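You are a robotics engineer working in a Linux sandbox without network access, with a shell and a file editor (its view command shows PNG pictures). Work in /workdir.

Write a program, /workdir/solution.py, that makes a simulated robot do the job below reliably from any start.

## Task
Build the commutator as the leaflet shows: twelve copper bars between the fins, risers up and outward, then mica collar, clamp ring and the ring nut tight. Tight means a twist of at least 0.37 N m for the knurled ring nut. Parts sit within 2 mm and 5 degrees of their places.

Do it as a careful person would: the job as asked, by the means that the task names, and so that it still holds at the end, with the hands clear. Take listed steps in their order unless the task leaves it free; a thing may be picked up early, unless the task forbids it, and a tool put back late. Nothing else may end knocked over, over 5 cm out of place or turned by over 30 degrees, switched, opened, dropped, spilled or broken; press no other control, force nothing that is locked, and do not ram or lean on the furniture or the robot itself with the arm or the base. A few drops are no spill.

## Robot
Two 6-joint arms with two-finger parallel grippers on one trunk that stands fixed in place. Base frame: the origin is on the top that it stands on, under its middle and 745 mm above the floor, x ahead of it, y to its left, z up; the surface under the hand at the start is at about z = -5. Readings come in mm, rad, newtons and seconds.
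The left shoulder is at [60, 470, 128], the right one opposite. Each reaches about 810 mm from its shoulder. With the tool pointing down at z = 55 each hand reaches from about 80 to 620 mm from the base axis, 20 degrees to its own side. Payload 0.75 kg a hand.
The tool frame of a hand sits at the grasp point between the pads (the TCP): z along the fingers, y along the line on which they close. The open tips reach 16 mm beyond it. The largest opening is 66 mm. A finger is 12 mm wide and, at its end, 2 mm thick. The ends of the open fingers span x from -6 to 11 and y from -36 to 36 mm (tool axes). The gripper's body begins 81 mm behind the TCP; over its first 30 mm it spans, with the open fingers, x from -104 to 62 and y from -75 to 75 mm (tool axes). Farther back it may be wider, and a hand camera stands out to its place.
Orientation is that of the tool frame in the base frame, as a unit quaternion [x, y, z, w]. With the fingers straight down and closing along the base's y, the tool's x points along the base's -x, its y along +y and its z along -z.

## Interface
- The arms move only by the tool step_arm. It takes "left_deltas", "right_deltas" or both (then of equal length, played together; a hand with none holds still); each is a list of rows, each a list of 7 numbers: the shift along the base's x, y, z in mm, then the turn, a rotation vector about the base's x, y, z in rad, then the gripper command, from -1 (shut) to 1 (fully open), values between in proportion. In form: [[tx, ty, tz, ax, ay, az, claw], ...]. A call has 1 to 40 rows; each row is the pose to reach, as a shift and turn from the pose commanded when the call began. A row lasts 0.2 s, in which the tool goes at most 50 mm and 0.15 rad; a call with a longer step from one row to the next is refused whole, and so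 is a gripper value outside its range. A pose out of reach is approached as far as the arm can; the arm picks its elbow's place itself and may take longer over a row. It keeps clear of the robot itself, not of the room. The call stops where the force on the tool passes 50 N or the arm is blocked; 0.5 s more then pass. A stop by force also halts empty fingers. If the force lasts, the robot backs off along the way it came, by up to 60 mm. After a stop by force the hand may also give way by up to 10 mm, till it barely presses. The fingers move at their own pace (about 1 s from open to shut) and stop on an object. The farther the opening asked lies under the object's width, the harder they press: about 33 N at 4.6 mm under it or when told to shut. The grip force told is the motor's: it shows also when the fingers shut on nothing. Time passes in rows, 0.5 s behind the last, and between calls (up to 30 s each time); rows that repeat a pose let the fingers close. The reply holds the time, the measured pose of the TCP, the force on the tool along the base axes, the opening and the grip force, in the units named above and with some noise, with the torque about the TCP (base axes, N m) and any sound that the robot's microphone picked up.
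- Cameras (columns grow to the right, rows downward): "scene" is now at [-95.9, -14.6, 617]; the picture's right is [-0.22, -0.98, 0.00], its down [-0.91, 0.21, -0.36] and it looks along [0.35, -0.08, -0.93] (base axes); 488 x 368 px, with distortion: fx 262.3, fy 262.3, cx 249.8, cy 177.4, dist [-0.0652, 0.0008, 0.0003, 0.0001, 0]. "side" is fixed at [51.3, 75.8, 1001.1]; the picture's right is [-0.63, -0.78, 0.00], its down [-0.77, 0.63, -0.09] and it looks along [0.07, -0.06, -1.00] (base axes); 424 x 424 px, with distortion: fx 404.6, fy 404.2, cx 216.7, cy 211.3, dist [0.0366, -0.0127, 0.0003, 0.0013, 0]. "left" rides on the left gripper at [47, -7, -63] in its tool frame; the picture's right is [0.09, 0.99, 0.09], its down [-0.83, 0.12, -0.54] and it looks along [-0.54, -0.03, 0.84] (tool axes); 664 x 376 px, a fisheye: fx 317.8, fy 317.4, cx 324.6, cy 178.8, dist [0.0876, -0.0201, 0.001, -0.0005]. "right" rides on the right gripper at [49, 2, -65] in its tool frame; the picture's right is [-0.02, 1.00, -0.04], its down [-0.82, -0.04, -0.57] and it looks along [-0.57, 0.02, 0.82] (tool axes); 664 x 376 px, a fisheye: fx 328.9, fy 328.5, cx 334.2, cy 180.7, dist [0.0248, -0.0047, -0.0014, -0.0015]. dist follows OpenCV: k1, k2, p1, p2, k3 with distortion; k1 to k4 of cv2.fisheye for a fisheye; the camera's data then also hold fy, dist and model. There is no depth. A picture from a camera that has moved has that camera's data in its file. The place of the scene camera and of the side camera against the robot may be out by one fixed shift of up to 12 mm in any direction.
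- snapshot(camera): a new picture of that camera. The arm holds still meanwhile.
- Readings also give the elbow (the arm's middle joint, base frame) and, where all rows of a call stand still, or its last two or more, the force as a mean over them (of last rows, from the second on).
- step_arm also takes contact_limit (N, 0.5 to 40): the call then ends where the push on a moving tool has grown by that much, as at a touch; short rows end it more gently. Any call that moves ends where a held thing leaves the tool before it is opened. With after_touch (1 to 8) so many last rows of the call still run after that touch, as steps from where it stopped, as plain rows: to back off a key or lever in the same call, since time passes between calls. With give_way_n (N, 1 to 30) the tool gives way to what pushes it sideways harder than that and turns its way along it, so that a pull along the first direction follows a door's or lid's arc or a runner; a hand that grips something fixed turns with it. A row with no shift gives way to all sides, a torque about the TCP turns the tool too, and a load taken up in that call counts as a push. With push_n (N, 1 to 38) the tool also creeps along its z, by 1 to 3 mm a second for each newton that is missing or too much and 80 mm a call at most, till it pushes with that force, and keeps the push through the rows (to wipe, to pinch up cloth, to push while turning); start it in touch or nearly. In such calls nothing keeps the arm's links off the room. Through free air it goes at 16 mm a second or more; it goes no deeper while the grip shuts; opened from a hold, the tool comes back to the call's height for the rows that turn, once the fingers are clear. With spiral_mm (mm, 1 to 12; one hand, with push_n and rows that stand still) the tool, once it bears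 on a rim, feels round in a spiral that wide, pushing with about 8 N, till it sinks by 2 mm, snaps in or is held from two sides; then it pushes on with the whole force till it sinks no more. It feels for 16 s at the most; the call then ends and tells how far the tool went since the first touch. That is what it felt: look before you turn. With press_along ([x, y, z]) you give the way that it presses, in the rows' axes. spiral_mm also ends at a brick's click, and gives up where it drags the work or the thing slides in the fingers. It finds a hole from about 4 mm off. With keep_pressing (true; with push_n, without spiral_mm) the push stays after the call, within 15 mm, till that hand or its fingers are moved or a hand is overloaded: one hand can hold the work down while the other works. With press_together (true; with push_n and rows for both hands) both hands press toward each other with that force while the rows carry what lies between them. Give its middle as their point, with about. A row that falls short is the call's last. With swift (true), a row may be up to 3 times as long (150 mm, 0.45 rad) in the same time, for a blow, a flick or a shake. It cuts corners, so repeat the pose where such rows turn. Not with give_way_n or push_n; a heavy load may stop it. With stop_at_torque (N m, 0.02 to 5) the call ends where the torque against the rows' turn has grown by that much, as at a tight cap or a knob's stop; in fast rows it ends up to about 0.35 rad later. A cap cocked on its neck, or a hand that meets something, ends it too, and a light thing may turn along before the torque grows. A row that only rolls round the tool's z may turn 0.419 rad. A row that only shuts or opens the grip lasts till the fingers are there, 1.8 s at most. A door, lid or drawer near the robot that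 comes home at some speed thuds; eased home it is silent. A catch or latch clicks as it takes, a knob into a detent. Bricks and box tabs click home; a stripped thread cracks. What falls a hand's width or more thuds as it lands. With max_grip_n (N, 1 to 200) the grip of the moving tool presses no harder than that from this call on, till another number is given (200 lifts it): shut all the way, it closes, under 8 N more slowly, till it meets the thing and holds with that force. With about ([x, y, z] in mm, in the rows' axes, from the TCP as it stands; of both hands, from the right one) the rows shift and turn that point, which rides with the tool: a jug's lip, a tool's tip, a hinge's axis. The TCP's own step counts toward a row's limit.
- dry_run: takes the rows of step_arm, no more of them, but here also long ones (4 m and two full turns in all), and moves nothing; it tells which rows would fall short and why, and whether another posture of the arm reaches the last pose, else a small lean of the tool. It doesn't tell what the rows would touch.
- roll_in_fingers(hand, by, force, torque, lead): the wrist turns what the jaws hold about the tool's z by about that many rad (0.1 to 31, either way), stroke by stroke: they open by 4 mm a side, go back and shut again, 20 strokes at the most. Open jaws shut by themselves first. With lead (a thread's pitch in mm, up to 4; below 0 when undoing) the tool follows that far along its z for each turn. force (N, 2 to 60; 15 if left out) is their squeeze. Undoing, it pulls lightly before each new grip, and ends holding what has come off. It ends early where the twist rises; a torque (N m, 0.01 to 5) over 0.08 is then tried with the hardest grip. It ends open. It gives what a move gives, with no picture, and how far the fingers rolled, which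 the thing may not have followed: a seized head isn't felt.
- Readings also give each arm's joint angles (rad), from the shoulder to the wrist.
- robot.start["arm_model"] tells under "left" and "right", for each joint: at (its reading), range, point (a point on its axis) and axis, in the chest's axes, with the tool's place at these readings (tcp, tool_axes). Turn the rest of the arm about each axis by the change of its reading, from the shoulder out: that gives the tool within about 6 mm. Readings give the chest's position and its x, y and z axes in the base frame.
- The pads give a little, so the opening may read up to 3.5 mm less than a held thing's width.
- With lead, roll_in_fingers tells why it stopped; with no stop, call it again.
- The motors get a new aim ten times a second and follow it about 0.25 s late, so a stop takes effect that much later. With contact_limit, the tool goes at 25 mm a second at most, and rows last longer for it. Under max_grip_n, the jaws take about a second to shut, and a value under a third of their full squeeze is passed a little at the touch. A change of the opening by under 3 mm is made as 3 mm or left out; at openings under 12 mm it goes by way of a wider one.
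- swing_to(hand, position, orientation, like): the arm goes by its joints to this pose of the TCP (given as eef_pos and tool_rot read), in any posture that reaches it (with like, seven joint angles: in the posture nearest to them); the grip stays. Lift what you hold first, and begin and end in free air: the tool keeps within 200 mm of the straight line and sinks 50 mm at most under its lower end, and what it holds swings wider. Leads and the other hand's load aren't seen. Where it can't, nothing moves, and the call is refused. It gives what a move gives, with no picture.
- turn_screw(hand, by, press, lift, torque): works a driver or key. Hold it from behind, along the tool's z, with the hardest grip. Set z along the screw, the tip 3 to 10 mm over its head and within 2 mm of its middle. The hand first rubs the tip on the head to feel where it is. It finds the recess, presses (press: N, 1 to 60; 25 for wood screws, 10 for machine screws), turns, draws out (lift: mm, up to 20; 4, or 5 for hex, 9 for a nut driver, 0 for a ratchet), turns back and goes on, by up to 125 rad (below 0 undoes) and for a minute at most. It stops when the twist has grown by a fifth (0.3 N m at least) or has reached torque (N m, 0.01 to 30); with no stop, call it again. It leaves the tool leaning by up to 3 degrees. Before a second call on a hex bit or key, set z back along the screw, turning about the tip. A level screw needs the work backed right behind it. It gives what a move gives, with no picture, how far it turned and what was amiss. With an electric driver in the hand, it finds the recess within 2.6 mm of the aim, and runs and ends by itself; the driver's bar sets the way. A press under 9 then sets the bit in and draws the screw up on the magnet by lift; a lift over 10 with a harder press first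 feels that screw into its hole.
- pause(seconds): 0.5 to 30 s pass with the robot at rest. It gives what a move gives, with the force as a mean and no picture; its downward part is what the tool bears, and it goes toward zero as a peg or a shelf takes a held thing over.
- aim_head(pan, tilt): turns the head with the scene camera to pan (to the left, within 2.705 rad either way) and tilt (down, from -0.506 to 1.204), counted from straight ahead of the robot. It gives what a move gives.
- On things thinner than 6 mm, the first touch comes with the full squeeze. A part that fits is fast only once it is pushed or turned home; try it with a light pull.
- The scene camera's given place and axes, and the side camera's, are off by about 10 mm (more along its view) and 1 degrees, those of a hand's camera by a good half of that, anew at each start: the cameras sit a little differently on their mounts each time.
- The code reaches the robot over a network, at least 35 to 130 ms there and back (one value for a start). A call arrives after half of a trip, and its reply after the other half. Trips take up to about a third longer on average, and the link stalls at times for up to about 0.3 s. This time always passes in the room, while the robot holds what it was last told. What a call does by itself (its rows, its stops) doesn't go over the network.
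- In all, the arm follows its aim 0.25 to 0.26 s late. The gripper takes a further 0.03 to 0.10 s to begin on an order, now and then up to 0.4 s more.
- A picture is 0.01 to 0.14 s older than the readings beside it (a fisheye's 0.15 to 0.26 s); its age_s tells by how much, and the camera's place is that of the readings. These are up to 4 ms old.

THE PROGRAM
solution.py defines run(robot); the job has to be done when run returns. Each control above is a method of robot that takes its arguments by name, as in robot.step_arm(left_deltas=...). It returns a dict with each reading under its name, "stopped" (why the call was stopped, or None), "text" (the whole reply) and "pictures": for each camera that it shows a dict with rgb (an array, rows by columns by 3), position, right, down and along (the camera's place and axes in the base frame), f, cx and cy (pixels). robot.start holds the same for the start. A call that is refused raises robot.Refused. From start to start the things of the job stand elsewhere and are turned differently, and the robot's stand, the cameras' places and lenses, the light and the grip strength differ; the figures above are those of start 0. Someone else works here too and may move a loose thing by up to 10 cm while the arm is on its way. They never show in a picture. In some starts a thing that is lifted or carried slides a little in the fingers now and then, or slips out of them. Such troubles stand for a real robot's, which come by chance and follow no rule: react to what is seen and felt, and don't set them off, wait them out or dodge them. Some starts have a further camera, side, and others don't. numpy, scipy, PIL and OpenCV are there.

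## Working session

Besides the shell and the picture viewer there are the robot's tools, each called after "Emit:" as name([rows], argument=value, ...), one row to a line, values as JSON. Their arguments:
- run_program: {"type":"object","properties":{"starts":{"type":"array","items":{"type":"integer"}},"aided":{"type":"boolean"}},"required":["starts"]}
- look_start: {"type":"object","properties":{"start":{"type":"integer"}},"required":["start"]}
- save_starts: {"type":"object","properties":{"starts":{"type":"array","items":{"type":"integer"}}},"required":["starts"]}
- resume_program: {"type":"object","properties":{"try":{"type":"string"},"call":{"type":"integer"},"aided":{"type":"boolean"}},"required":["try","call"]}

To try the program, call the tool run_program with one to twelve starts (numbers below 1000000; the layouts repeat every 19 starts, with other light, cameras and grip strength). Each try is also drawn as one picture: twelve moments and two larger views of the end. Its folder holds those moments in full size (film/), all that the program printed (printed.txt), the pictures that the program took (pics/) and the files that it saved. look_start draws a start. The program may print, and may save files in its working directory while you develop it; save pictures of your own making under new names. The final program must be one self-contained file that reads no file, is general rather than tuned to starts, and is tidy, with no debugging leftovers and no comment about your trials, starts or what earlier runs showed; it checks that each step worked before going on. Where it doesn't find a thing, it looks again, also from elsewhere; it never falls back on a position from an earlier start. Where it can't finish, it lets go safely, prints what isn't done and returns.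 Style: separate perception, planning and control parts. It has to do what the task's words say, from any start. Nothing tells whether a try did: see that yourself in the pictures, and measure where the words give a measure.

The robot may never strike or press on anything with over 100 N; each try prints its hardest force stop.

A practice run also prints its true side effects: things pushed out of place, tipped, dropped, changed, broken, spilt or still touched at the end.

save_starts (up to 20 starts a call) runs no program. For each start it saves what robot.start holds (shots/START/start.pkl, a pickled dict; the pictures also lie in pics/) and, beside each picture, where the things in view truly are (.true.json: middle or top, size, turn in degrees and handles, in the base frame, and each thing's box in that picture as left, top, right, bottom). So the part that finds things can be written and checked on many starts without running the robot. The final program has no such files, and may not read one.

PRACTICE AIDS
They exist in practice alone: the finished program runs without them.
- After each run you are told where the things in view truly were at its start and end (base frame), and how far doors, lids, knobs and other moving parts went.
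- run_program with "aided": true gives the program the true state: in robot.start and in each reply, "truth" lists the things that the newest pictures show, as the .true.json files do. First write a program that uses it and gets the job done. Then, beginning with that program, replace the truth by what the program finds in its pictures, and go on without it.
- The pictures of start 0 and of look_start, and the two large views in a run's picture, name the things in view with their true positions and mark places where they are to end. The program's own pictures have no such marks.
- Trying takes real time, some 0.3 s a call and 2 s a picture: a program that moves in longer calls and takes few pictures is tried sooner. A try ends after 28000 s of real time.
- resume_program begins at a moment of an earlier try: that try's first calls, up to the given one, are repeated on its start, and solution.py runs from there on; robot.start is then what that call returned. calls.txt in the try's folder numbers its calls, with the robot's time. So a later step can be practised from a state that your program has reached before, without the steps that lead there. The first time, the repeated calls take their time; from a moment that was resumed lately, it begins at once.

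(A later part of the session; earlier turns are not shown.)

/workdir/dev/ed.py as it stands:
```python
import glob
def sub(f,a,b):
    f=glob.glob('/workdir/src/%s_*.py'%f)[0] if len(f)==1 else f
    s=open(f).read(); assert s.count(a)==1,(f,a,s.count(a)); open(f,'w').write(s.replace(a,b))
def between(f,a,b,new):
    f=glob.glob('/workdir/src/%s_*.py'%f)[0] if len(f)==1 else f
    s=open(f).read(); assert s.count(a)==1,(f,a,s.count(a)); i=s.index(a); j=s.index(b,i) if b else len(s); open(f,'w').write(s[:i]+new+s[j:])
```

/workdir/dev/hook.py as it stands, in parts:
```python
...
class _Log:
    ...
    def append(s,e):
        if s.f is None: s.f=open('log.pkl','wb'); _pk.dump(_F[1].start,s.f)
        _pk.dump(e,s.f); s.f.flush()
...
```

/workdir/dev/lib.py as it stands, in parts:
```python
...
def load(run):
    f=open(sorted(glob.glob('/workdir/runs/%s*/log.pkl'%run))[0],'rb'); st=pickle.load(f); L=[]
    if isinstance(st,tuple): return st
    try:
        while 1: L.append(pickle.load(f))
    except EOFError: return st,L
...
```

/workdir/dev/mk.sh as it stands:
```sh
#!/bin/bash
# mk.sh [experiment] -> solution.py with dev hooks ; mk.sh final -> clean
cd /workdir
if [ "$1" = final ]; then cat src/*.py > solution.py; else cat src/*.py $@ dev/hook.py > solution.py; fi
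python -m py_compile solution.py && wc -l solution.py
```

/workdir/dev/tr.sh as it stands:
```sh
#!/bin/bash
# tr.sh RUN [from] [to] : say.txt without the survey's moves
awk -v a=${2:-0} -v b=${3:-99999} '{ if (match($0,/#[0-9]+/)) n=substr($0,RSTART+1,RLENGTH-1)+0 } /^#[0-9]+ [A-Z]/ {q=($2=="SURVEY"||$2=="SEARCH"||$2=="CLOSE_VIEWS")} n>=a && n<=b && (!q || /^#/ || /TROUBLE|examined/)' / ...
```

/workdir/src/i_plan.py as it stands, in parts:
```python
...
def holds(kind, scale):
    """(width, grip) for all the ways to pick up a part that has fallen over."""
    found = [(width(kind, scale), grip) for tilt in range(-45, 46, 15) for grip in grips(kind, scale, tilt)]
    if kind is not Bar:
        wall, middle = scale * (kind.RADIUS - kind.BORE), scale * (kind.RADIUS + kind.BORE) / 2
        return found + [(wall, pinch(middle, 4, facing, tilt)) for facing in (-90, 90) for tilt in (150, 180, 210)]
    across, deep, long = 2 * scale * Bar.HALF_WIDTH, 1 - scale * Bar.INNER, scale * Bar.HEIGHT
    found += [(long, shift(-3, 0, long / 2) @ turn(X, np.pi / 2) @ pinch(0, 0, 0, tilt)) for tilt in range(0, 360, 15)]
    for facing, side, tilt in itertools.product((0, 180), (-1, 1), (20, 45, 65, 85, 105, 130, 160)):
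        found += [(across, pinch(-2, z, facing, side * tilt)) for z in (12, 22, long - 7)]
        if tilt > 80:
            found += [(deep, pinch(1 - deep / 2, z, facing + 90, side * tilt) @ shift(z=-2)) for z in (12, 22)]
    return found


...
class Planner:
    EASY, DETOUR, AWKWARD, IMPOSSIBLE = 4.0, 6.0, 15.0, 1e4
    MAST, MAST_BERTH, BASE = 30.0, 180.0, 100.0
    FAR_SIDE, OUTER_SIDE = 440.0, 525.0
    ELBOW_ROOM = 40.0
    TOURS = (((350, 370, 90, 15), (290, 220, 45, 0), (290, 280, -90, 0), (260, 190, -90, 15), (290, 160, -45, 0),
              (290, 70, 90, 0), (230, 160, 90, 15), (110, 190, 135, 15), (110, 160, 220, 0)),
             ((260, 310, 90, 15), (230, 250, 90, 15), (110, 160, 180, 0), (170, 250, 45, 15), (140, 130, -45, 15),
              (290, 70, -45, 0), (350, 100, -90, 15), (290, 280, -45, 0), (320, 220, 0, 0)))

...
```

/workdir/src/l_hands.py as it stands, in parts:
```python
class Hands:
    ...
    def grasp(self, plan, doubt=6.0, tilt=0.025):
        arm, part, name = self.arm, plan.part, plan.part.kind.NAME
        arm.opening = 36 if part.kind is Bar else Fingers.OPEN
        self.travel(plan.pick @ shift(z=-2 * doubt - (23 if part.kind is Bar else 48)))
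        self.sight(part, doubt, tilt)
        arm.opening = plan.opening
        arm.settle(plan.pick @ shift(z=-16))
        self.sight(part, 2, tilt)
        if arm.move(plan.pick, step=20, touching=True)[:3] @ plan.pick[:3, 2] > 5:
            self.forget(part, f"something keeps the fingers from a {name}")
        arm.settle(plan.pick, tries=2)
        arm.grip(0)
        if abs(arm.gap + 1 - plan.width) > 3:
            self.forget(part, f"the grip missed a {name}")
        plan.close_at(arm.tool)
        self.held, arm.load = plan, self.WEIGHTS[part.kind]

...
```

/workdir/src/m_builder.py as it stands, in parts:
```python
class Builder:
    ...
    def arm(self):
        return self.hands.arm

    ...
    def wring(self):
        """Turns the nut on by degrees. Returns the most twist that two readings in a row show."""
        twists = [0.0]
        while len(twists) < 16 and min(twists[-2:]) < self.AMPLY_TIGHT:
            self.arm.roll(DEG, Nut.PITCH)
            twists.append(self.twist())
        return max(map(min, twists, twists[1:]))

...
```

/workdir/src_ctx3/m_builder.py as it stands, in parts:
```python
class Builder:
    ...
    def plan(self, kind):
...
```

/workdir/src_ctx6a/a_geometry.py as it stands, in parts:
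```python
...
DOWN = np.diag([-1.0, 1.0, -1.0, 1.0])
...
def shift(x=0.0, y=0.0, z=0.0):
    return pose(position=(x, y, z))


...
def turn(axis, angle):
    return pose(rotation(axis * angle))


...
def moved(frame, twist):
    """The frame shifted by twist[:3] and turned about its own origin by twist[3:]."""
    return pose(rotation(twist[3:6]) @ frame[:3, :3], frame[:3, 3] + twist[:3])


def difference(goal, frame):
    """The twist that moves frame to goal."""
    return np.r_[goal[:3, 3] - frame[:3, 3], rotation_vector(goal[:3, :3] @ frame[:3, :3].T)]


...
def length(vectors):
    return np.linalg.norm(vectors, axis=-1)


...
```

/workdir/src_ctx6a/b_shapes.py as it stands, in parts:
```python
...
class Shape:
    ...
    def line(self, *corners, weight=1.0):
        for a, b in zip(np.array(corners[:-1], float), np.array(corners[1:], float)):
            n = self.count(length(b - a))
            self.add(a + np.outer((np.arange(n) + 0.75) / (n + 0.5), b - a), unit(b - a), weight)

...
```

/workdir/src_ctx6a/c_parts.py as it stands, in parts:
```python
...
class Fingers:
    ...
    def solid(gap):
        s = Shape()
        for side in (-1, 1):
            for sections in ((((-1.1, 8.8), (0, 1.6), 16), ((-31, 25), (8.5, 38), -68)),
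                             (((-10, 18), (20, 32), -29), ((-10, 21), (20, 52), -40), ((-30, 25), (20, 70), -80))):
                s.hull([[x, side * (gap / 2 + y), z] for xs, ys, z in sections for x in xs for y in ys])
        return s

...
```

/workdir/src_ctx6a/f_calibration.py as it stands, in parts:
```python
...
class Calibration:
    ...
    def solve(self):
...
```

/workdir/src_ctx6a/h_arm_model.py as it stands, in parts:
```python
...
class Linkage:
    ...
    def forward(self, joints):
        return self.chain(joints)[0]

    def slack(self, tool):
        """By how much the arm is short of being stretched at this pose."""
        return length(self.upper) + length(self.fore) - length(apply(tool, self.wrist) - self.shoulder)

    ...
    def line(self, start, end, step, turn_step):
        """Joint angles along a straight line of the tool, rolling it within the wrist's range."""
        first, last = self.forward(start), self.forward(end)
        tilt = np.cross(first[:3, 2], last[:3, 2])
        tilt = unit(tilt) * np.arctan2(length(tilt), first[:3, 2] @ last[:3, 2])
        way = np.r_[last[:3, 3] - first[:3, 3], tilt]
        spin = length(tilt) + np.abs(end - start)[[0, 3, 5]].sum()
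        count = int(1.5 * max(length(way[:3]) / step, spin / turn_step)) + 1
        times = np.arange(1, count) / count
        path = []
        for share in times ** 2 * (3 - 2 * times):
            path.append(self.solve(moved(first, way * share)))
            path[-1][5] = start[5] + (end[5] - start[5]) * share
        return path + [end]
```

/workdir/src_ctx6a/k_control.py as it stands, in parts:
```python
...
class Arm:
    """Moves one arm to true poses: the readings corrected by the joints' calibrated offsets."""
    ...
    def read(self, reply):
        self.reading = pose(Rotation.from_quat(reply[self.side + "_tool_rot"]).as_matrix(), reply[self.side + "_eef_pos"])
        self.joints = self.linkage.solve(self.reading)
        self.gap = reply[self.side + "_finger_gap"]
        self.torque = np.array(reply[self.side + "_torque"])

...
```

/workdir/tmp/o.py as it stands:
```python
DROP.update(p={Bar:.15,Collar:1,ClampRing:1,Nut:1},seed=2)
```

```bash
cd /workdir && python - <<'E'
exec(open('dev/ed.py').read())
sub('m','''        """Turns the nut on by degrees. Returns the most twist that two readings in a row show."""
        twists = [0.0]
        while len(twists) < 16 and min(twists[-2:]) < self.AMPLY_TIGHT:
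''','''        """Turns the nut on by degrees unless the pads slip. Returns the most twist that two readings in a row show."""
        twists = [-1.0]
        while len(twists) < 14 and min(twists[-2:]) < self.AMPLY_TIGHT and twists[-1] > max(twists) - 0.1:
''')
E
dev/tr.sh 025_start12 436 449 | cut -c1-250; echo ...; dev/tr.sh 025_start12 822 833; echo ...;  dev/tr.sh 025_start12 1352 1365; echo ...; grep -A1 -E "CHOOSE" runs/025_start12/say.txt | grep -B1 RESCUE | grep -v "^--" | paste - - | sed -e 's/  */ /g' | cut -c1-170
```

```text
 #436 l move [340. 370. 200.] left [0.7 -2.2 -1.1 0.1 0.1 -0.1] F [-6.8, 0.5, -4.6] gap 58.9 
 #439 r move [172.1 13.2 42.] left [-0.9 0.2 -0.5 0.2 -0. 0.4] F [0.7, 2.7, 3.6] gap 35.9 
 #440 find 386 score 0.64 sight 129 [160.6 -1.6 -1.5 35.5 -45. -142.] vs exp [-0.4 1.2 0.6 0.3 1. -2.9]
 #441 r move [173. 6.6 22.4] left [1. 1.1 1.5 0.1 0. 0.1] F [-1.8, -4.7, 1.9] gap 30.8 
 #442 r move [173. 6.6 22.4] left [-0.6 0.4 -0.3 -0.1 -0. 0.1] F [-3.9, -15.7, -0.8] gap 30.8 
 #443 find 386 score 0.58 sight 168 [160.4 -1.6 -1.7 35.2 -45.2 -142.3] vs exp [0. 0.2 -0.1 -0.2 0.4 2.6]
 #444 r move [171.5 -0.1 8.] left [-2. -0.8 -4. -0.4 0.1 0.3] F [4.7, 16.0, 1.5] gap 30.8 T
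 #445 r move [171.5 -0.1 8.] left [-2.2 -0.6 -3.8 -0.8 0.5 0.1] F [3.7, 13.6, 10.2] gap 30.8 
 #446 r move [171.5 -0.1 8.] left [-2.2 -0.7 -3.9 -0.2 0.4 0.] F [-2.0, -13.1, 5.4] gap 30.8 
 #447 grip [0] gap 14.8 pad [174.1 -4.6 1.]
 #448 r move [172.6 1.6 32.4] left [0.5 -0. 5.2 0.5 -0.1 -0.1] F [0.5, 1.3, -5.6] gap 14.8 
#448 HAND_OVER
 #449 step_arm ['right hand out of reach, approached as far as the arm can: row 6 (row 6: joint 5 at its end (1 is at the shoulder); short by 7.0 mm and 0.0 rad)']
TROUBLE a pose is out of reach
#449 FREE
#449 SET_DOWN
...
 #822 l move [325.7 -53.8 125.1] left [-0.3 -0.4 -2.2 0.3 0. 0.1] F [-8.8, 13.5, -3.7] gap 50.3 
 #823 find 2007 score 0.38 sight 343 [286.4 -75.8 13.2 -0.5 -0.3 -2.5] vs exp [0.5 0. -0.5 0.4 -0.4 0.1]
 #823 find 494 score 0.65 sight 131 [324.5 -56.3 15.6 -0.9 0.6 27.4] vs exp [0.1 -0.4 2. -1. 0. -0.1]
#823 CHOOSE copper bar 
 plan right 17.95 [307.7 -170.8 -7.6 53.8 -2.8 -2.5] lean 70 tilt 45 slant 25 width 20.6 29 roll 0.6 RESCUE
#823 TAKE 
 #825 l move [340. 370. 200.] left [2.2 -0.6 0.5 -0.3 0. -0.1] F [5.4, -3.7, -0.1] gap 50.3 
 #827 r move [349.8 -173.2 42.2] left [-0.6 -0.1 -0.3 0.2 0. 0.4] F [1.4, 0.4, 3.6] gap 36.3 
 #828 find 386 score 0.48 sight 202 [307.1 -170.9 -5.6 54.1 -2.8 -4.9] vs exp [-2.1 -0.1 0.1 -0. 0.8 -0.8]
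 #829 r move [341.7 -172.6 26.5] left [-0.6 -0. -1.8 -0.4 0.2 0.1] F [1.4, 0.6, 4.7] gap 28.5 
 #830 r move [341.7 -172.6 26.5] left [-0.6 -0.3 -1.4 0.1 -0.3 -0.2] F [-5.0, -4.5, 5.7] gap 28.5 
 #831 r move [341.7 -172.6 26.5] left [-0.5 -0.2 -1.6 -0.1 0.2 0.] F [8.4, 7.0, 0.8] gap 28.1 
 #832 find 386 score 0.58 sight 216 [306.2 -170.6 -5.1 54.8 -2.9 -4.1] vs exp [-0.8 0.2 -0.7 0. 2.4 0.3]
 #833 r move [334.5 -172.1 11.4] left [-8.1 1. -16.6 -1.5 1. 1.] F [2.0, -2.1, 25.1] gap 28.5 T
TROUBLE something keeps the fingers from a copper bar
#833 FREE
#833 RELEASE 
...
#1354 SUSPECTS clamp ring 
 [[481.0, 13.0, 2.0], [529.0, -90.0, 17.0], [533.0, 59.0, 3.0], [565.0, -87.0, 65.0], [571.0, -85.0, 3.0]]
#1354 IDENTIFY clamp ring 
 tumble 0.40 [480.3 13.2 14.8 -0.4 -0.1 179.5] lean 180
#1354 CHOOSE clamp ring 
 plan left 3.96 [480.3 13.2 14.8 -0.4 -0.1 179.5] lean 180 tilt 150 slant 30 width 18.7 34 roll 2.41 RESCUE
#1354 TAKE 
 #1356 l move [435.6 4.6 71.1] left [0.6 -0.2 1.1 0. 0.1 -0.1] F [0.3, -2.0, 3.6] gap 65.5 
 #1357 find 632 score 0.61 sight 227 [478.4 14. 14.7 1.2 0.3 179.5] vs exp [1.9 0.8 0.1 -0.4 -1.6 0.]
 #1358 l move [453.2 -3.4 32.] left [-0. 1.2 -1.1 0.1 -0.2 -0.3] F [-7.4, 10.1, 1.4] gap 33.5 
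 #1359 l move [453.2 -3.4 32.] left [-0.1 1.3 -1. -0.2 0. 0.2] F [6.5, -11.9, -2.1] gap 33.5 
 #1360 l move [453.2 -3.4 32.] left [-0.5 -0.1 0.5 -0.1 0. 0.1] F [7.4, -11.5, -1.8] gap 33.5 
 #1361 find 632 score 0.61 sight 162 [478.3 14.1 14.4 1.4 0.1 179.5] vs exp [0.1 0.1 0.3 0.2 -0.2 0.]
 #1362 l move [460.7 -6.3 18.] left [-1.3 -0.8 0.4 0.2 0.1 0.1] F [-7.4, 10.0, 1.8] gap 33.5 T
 #1363 l move [460.7 -6.3 18.] left [-1.6 -0.8 0.6 0.3 0.2 -0.2] F [-4.9, 9.2, 1.8] gap 33.5 
 #1364 l move [460.7 -6.3 18.] left [-1.4 -0.3 1.1 0. 0.2 0.1] F [-4.3, 6.4, 1.5] gap 33.5 
 #1365 grip [0] gap 21.1 pad [469.5 -10.9 11.3]
TROUBLE the grip missed a clamp ring
#1365 FREE
#1365 RELEASE 
...
#304 CHOOSE copper bar 	 plan left 7.08 [276.1 99. 19.8 -5.1 57.1 5.1] lean 90 tilt 90 slant 1 width 48.1 63 roll -1.1 RESCUE
#322 CHOOSE copper bar 	 plan right 8.83 [ 159.6 -1.5 -0.1 33. -46.9 -144.7] lean 91 tilt 90 slant 1 width 48.1 63 roll -2.46 RESCUE
#415 CHOOSE copper bar 	 plan left 9.14 [ 132.5 58.6 -0.3 36.1 -44.5 -141.4] lean 89 tilt 90 slant 1 width 48.1 63 roll 1.1 RESCUE
#434 CHOOSE copper bar 	 plan right 9.02 [ 160.1 -1.2 -0.2 36.2 -44.4 -141. ] lean 90 tilt 105 slant 21 width 15.5 31 roll -0.94 RESCUE
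#459 CHOOSE copper bar 	 plan right 9.16 [160.2 1.3 -1. -21.6 -53.1 157.7] lean 89 tilt 90 slant 1 width 48.1 63 roll -1.41 RESCUE
#477 CHOOSE copper bar 	 plan right 8.04 [162. 1.3 0.3 -53. 21.8 67.6] lean 90 tilt 90 slant 1 width 48.1 63 roll 0.21 RESCUE
#492 CHOOSE copper bar 	 plan left 7.44 [159.8 -0.5 0.8 -52.8 22.2 67.6] lean 92 tilt 105 slant 20 width 15.5 31 roll -0.98 RESCUE
#823 CHOOSE copper bar 	 plan right 17.95 [ 307.7 -170.8 -7.6 53.8 -2.8 -2.5] lean 70 tilt 45 slant 25 width 20.6 29 roll 0.6 RESCUE
#894 CHOOSE copper bar 	 plan right 6.87 [ 307.7 -170.9 -7.7 53. -6.4 -4.7] lean 69 tilt 45 slant 24 width 20.6 36 roll 0.63 RESCUE
#982 CHOOSE copper bar 	 plan right 5.76 [ 307. -171.7 -7. 53. -10. -12.6] lean 70 tilt 45 slant 25 width 20.6 36 roll -2.45 RESCUE
#1060 CHOOSE copper bar 	 plan right 13.22 [ 307.1 -172. -7.4 52. -13.5 -17.5] lean 70 tilt 45 slant 25 width 20.6 36 roll -2.39 RESCUE
#1141 CHOOSE copper bar 	 plan right 11.17 [ 307. -172.2 -7.5 51.7 -14. -17. ] lean 69 tilt 20 slant 49 width 20.6 36 roll -2.51 RESCUE
#1354 CHOOSE clamp ring 	 plan left 3.96 [480.3 13.2 14.8 -0.4 -0.1 179.5] lean 180 tilt 150 slant 30 width 18.7 34 roll 2.41 RESCUE
#1526 CHOOSE clamp ring 	 plan left 4.24 [480. 9.6 14.8 0.1 0.3 59.7] lean 180 tilt 150 slant 30 width 18.7 34 roll 1.73 RESCUE
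#1705 CHOOSE clamp ring 	 plan right 4.13 [ 478.6 11.2 14.8 0.1 0.2 -180. ] lean 180 tilt 150 slant 30 width 18.7 34 roll -1.97 RESCUE
#1868 CHOOSE clamp ring 	 plan left 4.1 [ 478.6 11.5 15.3 -0.5 0.4 -180. ] lean 179 tilt 150 slant 30 width 18.7 34 roll 1.97 RESCUE
#2046 CHOOSE clamp ring 	 plan right 4.31 [479.6 9.6 13.4 0.5 -0.2 59.9] lean 179 tilt 150 slant 30 width 18.7 34 roll -2.25 RESCUE
#2188 CHOOSE clamp ring 	 plan left 4.23 [ 477.8 11.8 15.3 -0.6 0.3 -180. ] lean 179 tilt 150 slant 29 width 18.7 34 roll -1.15 RESCUE
#2215 CHOOSE clamp ring 	 plan right 1.27 [160.9 -2.5 14.1 -0. 0.9 30. ] lean 179 tilt 180 slant 1 width 18.7 34 roll -0.03 RESCUE
#2361 CHOOSE ring nut 	 plan right 1.91 [ 283.3 -227.2 4.2 33.1 8.8 1.2] lean 37 tilt 30 slant 20 width 44.8 60 roll -0.42 RESCUE
```

```bash
cd /workdir && dev/tr.sh 025_start12 1706 1715; echo ...; dev/tr.sh 025_start12 2197 2208; echo ...; dev/tr.sh 025_start12 984 990;  python dev/show.py 025_start12 2 1 828 985 1709 2190 2>&1 | tail -1; grep -n -E "snapshot" runs/025_start12/calls.txt | awk -F'[: ]+' '($2>1705 && $2<1716)||($2>982&&$2<991)||($2>2188&&$2<2200)' | cut -c1-60
```

```text
 #1711 r move [440.4 -14.7 70.6] left [-0.6 -0.6 0.6 -0.1 -0. 0.4] F [1.0, 2.6, 3.6] gap 65.9 
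 #1712 find 632 score 0.57 sight 221 [476.9 11.7 14.9 0.8 0.2 180.] vs exp [1.8 0.5 -0. 0.1 -0.7 0.]
 #1713 r move [460.5 -14. 32.4] left [-0.2 -0.5 0.3 -0. -0.2 -0.2] F [-7.4, -11.4, 1.7] gap 33.9 
 #1714 find 632 score 0.52 sight 168 [476.7 11.5 14.3 0.5 0.8 180.] vs exp [0.2 -0.3 0.5 -0.7 0.3 -0.]
 #1715 r move [468.5 -14.2 17.9] left [-0.6 -2. -6.4 -0.8 0.6 0.2] F [-7.8, -8.6, 5.4] gap 33.9 T
TROUBLE something keeps the fingers from a clamp ring
#1715 FREE
#1715 RELEASE 
...
 #2197 l move [466. 37.5 34.3] left [-1. 1.3 -1.9 0.1 0.1 0.4] F [-0.8, 1.4, -3.3] gap 33.9 
 #2198 l move [466. 37.5 34.3] left [1.1 -1.9 4.9 -0.3 -0.2 0.3] F [4.8, -5.4, 1.4] gap 33.9 
 #2199 find 632 score 0.37 sight 217 [476.7 12.4 15.3 -0.8 0.4 -180.] vs exp [0.5 0.5 -1.7 -0.5 1.9 -0.]
 #2200 l move [473.9 38. 22.5] left [0.5 2.1 -4.2 0.7 0.6 0.1] F [-8.1, 9.9, 4.4] gap 33.9 T
 #2201 l move [473.9 38. 22.5] left [0.5 2.1 -4.1 0.7 0.6 0.1] F [-8.5, 10.6, 4.4] gap 33.9 
 #2202 l move [473.9 38. 22.5] left [-1.1 2.2 -3.1 0.2 0.5 0.4] F [-2.2, 3.4, 2.9] gap 33.9 
 #2203 grip [0] gap 19.1 pad [479. 37.8 12.3]
 #2204 l move [476.2 37.8 45.4] left [0.5 -0.3 4.5 -0.7 -0.1 0.3] F [-0.5, -0.9, -8.5] gap 19.1 
#2204 HAND_OVER
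TROUBLE row 18 steps farther than a row can; nothing moved
#2206 FREE
#2206 SET_DOWN
...
 #986 r move [361.1 -181.5 51.6] left [-0.1 1.1 0.9 0.2 -0.3 0.2] F [2.3, 0.8, 2.9] gap 35.9 
 #987 find 386 score 0.60 sight 154 [306.2 -170.7 -7.3 52.8 -10.2 -9.3] vs exp [-0. 0.8 -1. 0.2 -0.5 1.1]
 #988 r move [351.9 -179.7 34.5] left [0.9 0.4 -0.2 0.1 0. -0.2] F [9.2, 6.4, -2.3] gap 35.9 
 #989 find 386 score 0.59 sight 157 [306.3 -171.2 -7.8 52.6 -10. -10.3] vs exp [0.5 -0.5 -0. -0.2 -0.6 -0.3]
 #990 r move [345.1 -178.6 19.9] left [-4.2 1. -10.9 -0.3 0.2 0.7] F [4.9, -0.5, 17.9] gap 36.7 T
TROUBLE something keeps the fingers from a copper bar
#990 FREE
#990 RELEASE 
IndexError: list index out of range
987:987 2806.2 s snapshot
989:989 2808.1 s snapshot
1712:1712 5063.0 s snapshot
1714:1714 5065.4 s snapshot
2195:2195 6731.0 s snapshot
2199:2199 6735.7 s snapshot
```

```bash
cd /workdir && python dev/show.py 025_start12 2 1 987p 989p 1714p 2199p; python - <<'E'
exec(open('dev/lib.py').read())
st,LOG=load('025_start12')
for k,kw,r,n in LOG:
    if k=='step_arm' and n in(2204,2205,2206,448,449):
        s='left' if 'left_deltas' in kw else 'right'
        print(n,len(kw[s+'_deltas']),r[s+'_eef_pos'],r[s+'_joint angles'])
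E
```

```text
448 7 [173.5, 1.7, 25.2] [1.37, 0.869, 0.0, 0.923, -0.089, 1.735, -0.925]
449 20 [170.2, 1.1, 163.2] [1.372, 0.866, 0.0, 0.468, -0.096, 2.192, -0.953]
2204 7 [475.3, 38.6, 38.6] [0.934, 0.768, 0.0, 1.101, -0.476, 1.018, 1.112]
2205 19 [464.4, 38.4, 224.6] [0.939, 0.62, 0.0, 0.752, -0.372, 1.395, 0.7]
2206 19 [417.3, 32.9, 225.6] [0.953, 0.264, 0.0, 1.405, -0.278, 0.773, 0.176]
```

View /workdir/tmp/a.png

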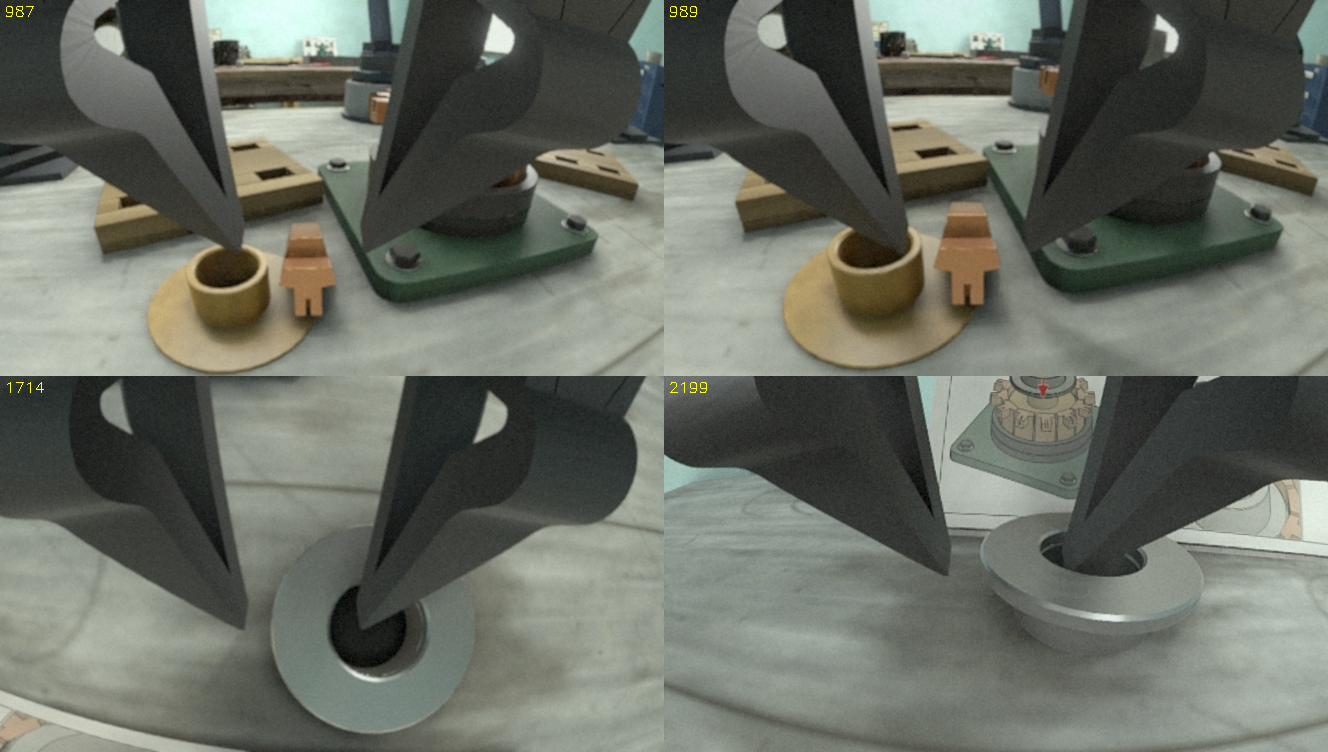

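```bash
cd /workdir && grep -n -A16 "def clearance" src/b_shapes.py; python - <<'E'
import pickle
st=pickle.load(open('shots/0/start.pkl','rb')); print(st['arm_model']['left']['range'])
E
```

```text
67:    def clearance(self, points):
68-        """About how far each point lies outside the solids."""
69-        radial, z = length(points[:, :2]), points[:, 2]
70-        gaps = [(points @ planes[:, :3].T + planes[:, 3]).max(1) for planes in self.hulls]
71-        gaps += [np.max([inner - radial, radial - outer, z0 - z, z - z1], axis=0)
72-                 for inner, outer, z0, z1 in self.tubes]
73-        return np.min(gaps, axis=0)
74-
75-    def hides(self, eye, points, margin=-0.2):
76-        """Which points lie behind the solids, grown by margin, as seen from eye."""
77-        hidden = np.zeros(len(points), bool)
78-        way = eye - points + 1e-9
79-        for planes in self.hulls:
80-            height = points @ planes[:, :3].T + planes[:, 3] - margin
81-            rate = way @ planes[:, :3].T
82-            crossing = -height / rate
83-            enter = np.where(rate < 0, crossing, 0).max(1, initial=0)
[[-3.05433, 3.05433], [-1.81514, 1.22173], [0.0, 0.0], [0.03491, 3.10669], [-3.05433, 3.05433], [-1.8326, 2.19911], [-3.05433, 3.05433]]
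```

```bash
cd /workdir && python - <<'E'
exec(open('dev/ed.py').read())
sub('b','''        """About how far each point lies outside the solids."""''','''        """About how far each point lies outside the solids. A narrow bore counts as solid."""''')
sub('b','''np.max([inner - radial, radial - outer''','''np.max([(inner if inner > 20 else -np.inf) - radial, radial - outer''')
sub('i','for tilt in (150, 180, 210)]','for tilt in (160, 180, 200)]')
sub('i','= 4.0, 6.0, 15.0, 1e4','= 4.0, 11.0, 15.0, 1e4')
sub('l','if abs(arm.gap + 1 - plan.width) > 3:','if abs(arm.gap - plan.width) > 4:')
between('h','''        path = []
''',None,'''        path = [start]
        for share in times ** 2 * (3 - 2 * times):
            path.append(np.clip(self.solve(moved(first, way * share)), *(self.limits + [0.1, -0.1]).T))
            path[-1][5] = start[5] + (end[5] - start[5]) * share
        return [joints for a, b in zip(path, path[1:] + [end])
                for joints in np.linspace(a, b, int(abs((b - a)[[3, 5]].sum()) / turn_step) + 2)[1:]]


''')
E
cat > tmp/t3.py <<'E'
exec(open('dev/lib.py').read())
st,LOG=load('025_start12')
class Rb: start=st
arms=[Arm(Rb,s) for s in('left','right')]; a=arms[0]; L=a.linkage
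rng=np.random.default_rng(0); worst=[]
def rp():
    while 1:
        T=shift(rng.uniform(100,480),rng.uniform(-50,350),rng.uniform(50,260))@turn(Z,rng.uniform(-3,3))@turn(Y,rng.uniform(0,1.3))@turn(Z,rng.uniform(-3,3))@DOWN
        q=L.solve(T)
        if L.slack(T)>10 and (np.minimum(q-L.limits[:,0],L.limits[:,1]-q)>.2).all(): return q
for i in range(300):
    p,q=rp(),rp(); path=[p]+L.line(p,q,40,.12); F=[L.forward(j) for j in path]
    d=np.array([difference(x,y) for x,y in zip(F,F[1:])]); worst.append((length(d[:,:3]).max(),length(d[:,3:]).max(),len(path),min(j[4] for j in path)))
w=np.array(worst); print((w[:,0]>48).mean(),(w[:,1]>.14).mean()); print(w[np.argsort(-w[:,1])[:8]])
E
python tmp/t3.py
```

```text
0.0 0.013333333333333334
[[  4.064   0.174  62.      0.205]
 [  5.656   0.167  82.      0.298]
 [  7.302   0.144  50.      0.146]
 [  3.456   0.143  69.      0.442]
 [  3.058   0.136  88.      0.401]
 [  9.495   0.135 141.      0.38 ]
 [  2.997   0.135  85.      0.208]
 [ 10.312   0.134  40.      0.219]]
```

```bash
cd /workdir && python - <<'E'
exec(open('dev/ed.py').read())
between('h','''        return [joints for a, b in zip(path''',None,'''        path.append(end)
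        tools = [self.forward(joints) for joints in path]
        splits = [int(length(difference(a, b)[3:]) / turn_step) for a, b in zip(tools, tools[1:])]
        return [joints for a, b, split in zip(path, path[1:], splits) for joints in np.linspace(a, b, split + 2)[1:]]


''')
E
python tmp/t3.py; cat tmp/all.sh; cat tmp/t5.py | head -20
```

```text
0.006666666666666667 0.006666666666666667
[[ 70.198   1.982 119.      0.16 ]
 [106.576   1.475 100.      0.38 ]
 [  2.997   0.12   94.      0.208]
 [  7.302   0.12   56.      0.146]
 [  3.058   0.119 100.      0.401]
 [  3.777   0.119  61.      0.22 ]
 [  3.456   0.118  73.      0.442]
 [ 10.559   0.118  37.      0.316]]
python $1 011_start31 013_start6 014_start1 015_start13 015_start14 015_start2 015_start3 016_start10 023_start0 023_start7 > tmp/b.txt & python $1 016_start11 016_start12 016_start15 016_start16 016_start17 016_start4 016_start5 016_start8 016_start9 023_start18; wait; cat tmp/b.txt
__name__='x'; exec(open('dev/plans.py').read())
for run in sys.argv[1:]:
    sc,P=scene_of(run); arm=P.arms[0]; out=[]; at={a:P.parking(a) for a in P.arms}
    def go(a,g,hang=40,r=50):
        path=[a.joints_for(at[a])]
        for w in P.route(*([a] if P.route.__code__.co_argcount>6 else []),at[a],g,sc.obstacles(),hang,r): path+=a.linkage.line(path[-1],a.joints_for(w),40,.12)
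        at[a]=g; return max(a.linkage.overhang(j) for j in path)
    for kind in [Bar]*12+[Collar,ClampRing,Nut]:
        p=P.choose(sc,kind,arm)
        if p.arm is not arm: go(arm,P.parking(arm))
        arm=p.arm; o=go(arm,p.pick@shift(z=-35 if kind is Bar else -60)); sc.loose.remove(p.part); o=max(o,go(arm,shift(z=57)@p.seat@p.grip,63,24))
        out.append('%s%.0f/%d'%(arm.side[0],p.cost,round(slant(p.grip)/DEG))+('[%d]'%o if o>15 else '')); sc.fitted.append(Part(kind,p.seat)); P.note(p)
    print(run[9:],*out,flush=True)
```

```bash
cd /workdir && cat > tmp/all.sh <<'E'
python $1 024_start25 024_start20 025_start32 024_start21 024_start22 024_start29 023_start0 024_start26 024_start28 > tmp/b.txt & python $1 016_start11 025_start12 025_start34 025_start35 016_start17 024_start23 016_start5 024_start27 024_start37; wait; cat tmp/b.txt
E
bash tmp/all.sh tmp/t5.py; echo "DROP.update(p={Bar:.15,Collar:1,ClampRing:1,Nut:1},seed=3)" > tmp/o.py && dev/mk.sh dev/e10.py tmp/o.py
```

```text
11 l5/0[17] l5/0 l5/0 l6/0 l6/15 l7/15[32] r5/0 r5/0[16] r5/0 r5/15 r5/15 r6/30 r6/0 l6/0 r8/0
12 l6/15 l6/0 l6/15 l6/15 l6/15 l7/15 r4/0 r4/0 r4/0 r5/0 r5/0 r5/15 r6/0 l9/15 r7/0[17]
34 l5/15 l5/0[19] l5/0 l5/15 l6/15 l6/30 r5/0 r6/0 r6/0 r6/0 r6/15 r6/15 l6/0 r7/15 r9/15
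35 l5/0 l5/0 l5/0 l5/0 l6/0 l6/15 r5/0 r5/0 r5/0 r5/0 r5/0 r5/0 l8/0 r7/0 r9/0
17 l5/0 l5/0 l5/0 l5/0 l6/0 l6/15 r5/0 r5/0 r5/0 r6/0 r6/0 r6/15 r9/15 l7/0 r9/0
23 l6/0 l6/0 l6/0 l6/15 l6/15 l6/15 r5/0 r5/0 r5/0 r5/0 r5/0 r5/0 r7/0 l8/15 r9/0
5 l6/0 l6/0 l6/0 l6/15 l6/15 l6/15 r5/0 r5/0 r5/0 r5/15 r5/0 r5/0 l8/15 r7/0 r11/0
27 l5/0 l5/0 l5/0 l5/15 l5/0 l5/0 r5/0 r5/0[15] r5/0 r5/0 r5/0 r5/0 r7/0 l6/0 r8/0
37 l5/0 l5/0 l5/0 l5/0 l5/0 l6/0 r5/0 r5/0 r5/0 r6/15 r6/15 r6/15 l7/0 r7/0 r9/0
25 l5/0 l5/0 l5/0 l6/0 l6/0 l6/15 r5/0 r5/15 r5/15 r5/0[18] r5/15 r5/0 l7/15 r6/0 r8/0
20 l5/0 l5/0 l5/0[16] l5/0 l6/0 l6/0 r5/0[15] r5/0 r5/0 r5/15 r5/15 r5/0 l6/0 r6/0 r9/0
32 l5/0[18] l6/0 l6/15 l6/0 l6/0 l7/30[75] r5/0 r5/0 r5/0 r5/0 r5/0 r5/0 l6/0 r7/0 r9/15
21 l5/0 l6/0 l6/0 l6/0 l6/15 l6/15 r4/0 r5/0[15] r5/0 r5/0 r5/15 r5/15 l8/15 r6/0 r7/0[20]
22 l5/0 l5/0 l5/0 l5/0 l5/0 l5/0 r5/0 r5/0 r5/0[17] r5/0 r5/15 r5/0 r6/0 r6/0 l8/0
29 l6/15 l6/15 l6/15 l7/15 l7/15 r5/0 r5/0 r5/15 r5/0[19] r6/0 r7/30 r7/0 l9/15 r7/0 r7/0
0 l5/0 l5/0 l5/0[18] l5/0 l5/15 l6/0 r5/0 r5/0 r5/0 r5/15 r5/0 r6/0 l6/0 r7/0 r8/0
26 l5/0 l5/0 l5/0 l5/0 l5/0 l5/0 r5/0 r5/0 r5/0 r5/0 r5/15 r5/0 r6/0 l7/0 r7/0
2057 solution.py
Traceback (most recent call last):
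  File "/workdir/tmp/t5.py", line 9, in <module>
    p=P.choose(sc,kind,arm)
  File "/workdir/src/i_plan.py", line 172, in choose
    best = min(self.pairing(scene, kind, standing),
               ~~~~~~~~~~~~^^^^^^^^^^^^^^^^^^^^^^^
  File "/workdir/src/i_plan.py", line 183, in pairing
    puts = [min(((self.strain(arm, seat @ spin @ grip, picks[0].opening), seat @ spin) for spin in spins(kind)),
            ~~~^^^^^^^^^^^^^^^^^^^^^^^^^^^^^^^^^^^^^^^^^^^^^^^^^^^^^^^^^^^^^^^^^^^^^^^^^^^^^^^^^^^^^^^^^^^^^^^^^
                key=lambda put: put[0]) for seat in seats]
                ^^^^^^^^^^^^^^^^^^^^^^^
  File "/workdir/src/i_plan.py", line 183, in <genexpr>
    puts = [min(((self.strain(arm, seat @ spin @ grip, picks[0].opening), seat @ spin) for spin in spins(kind)),
                                                       ~~~~~^^^
IndexError: list index out of range
```

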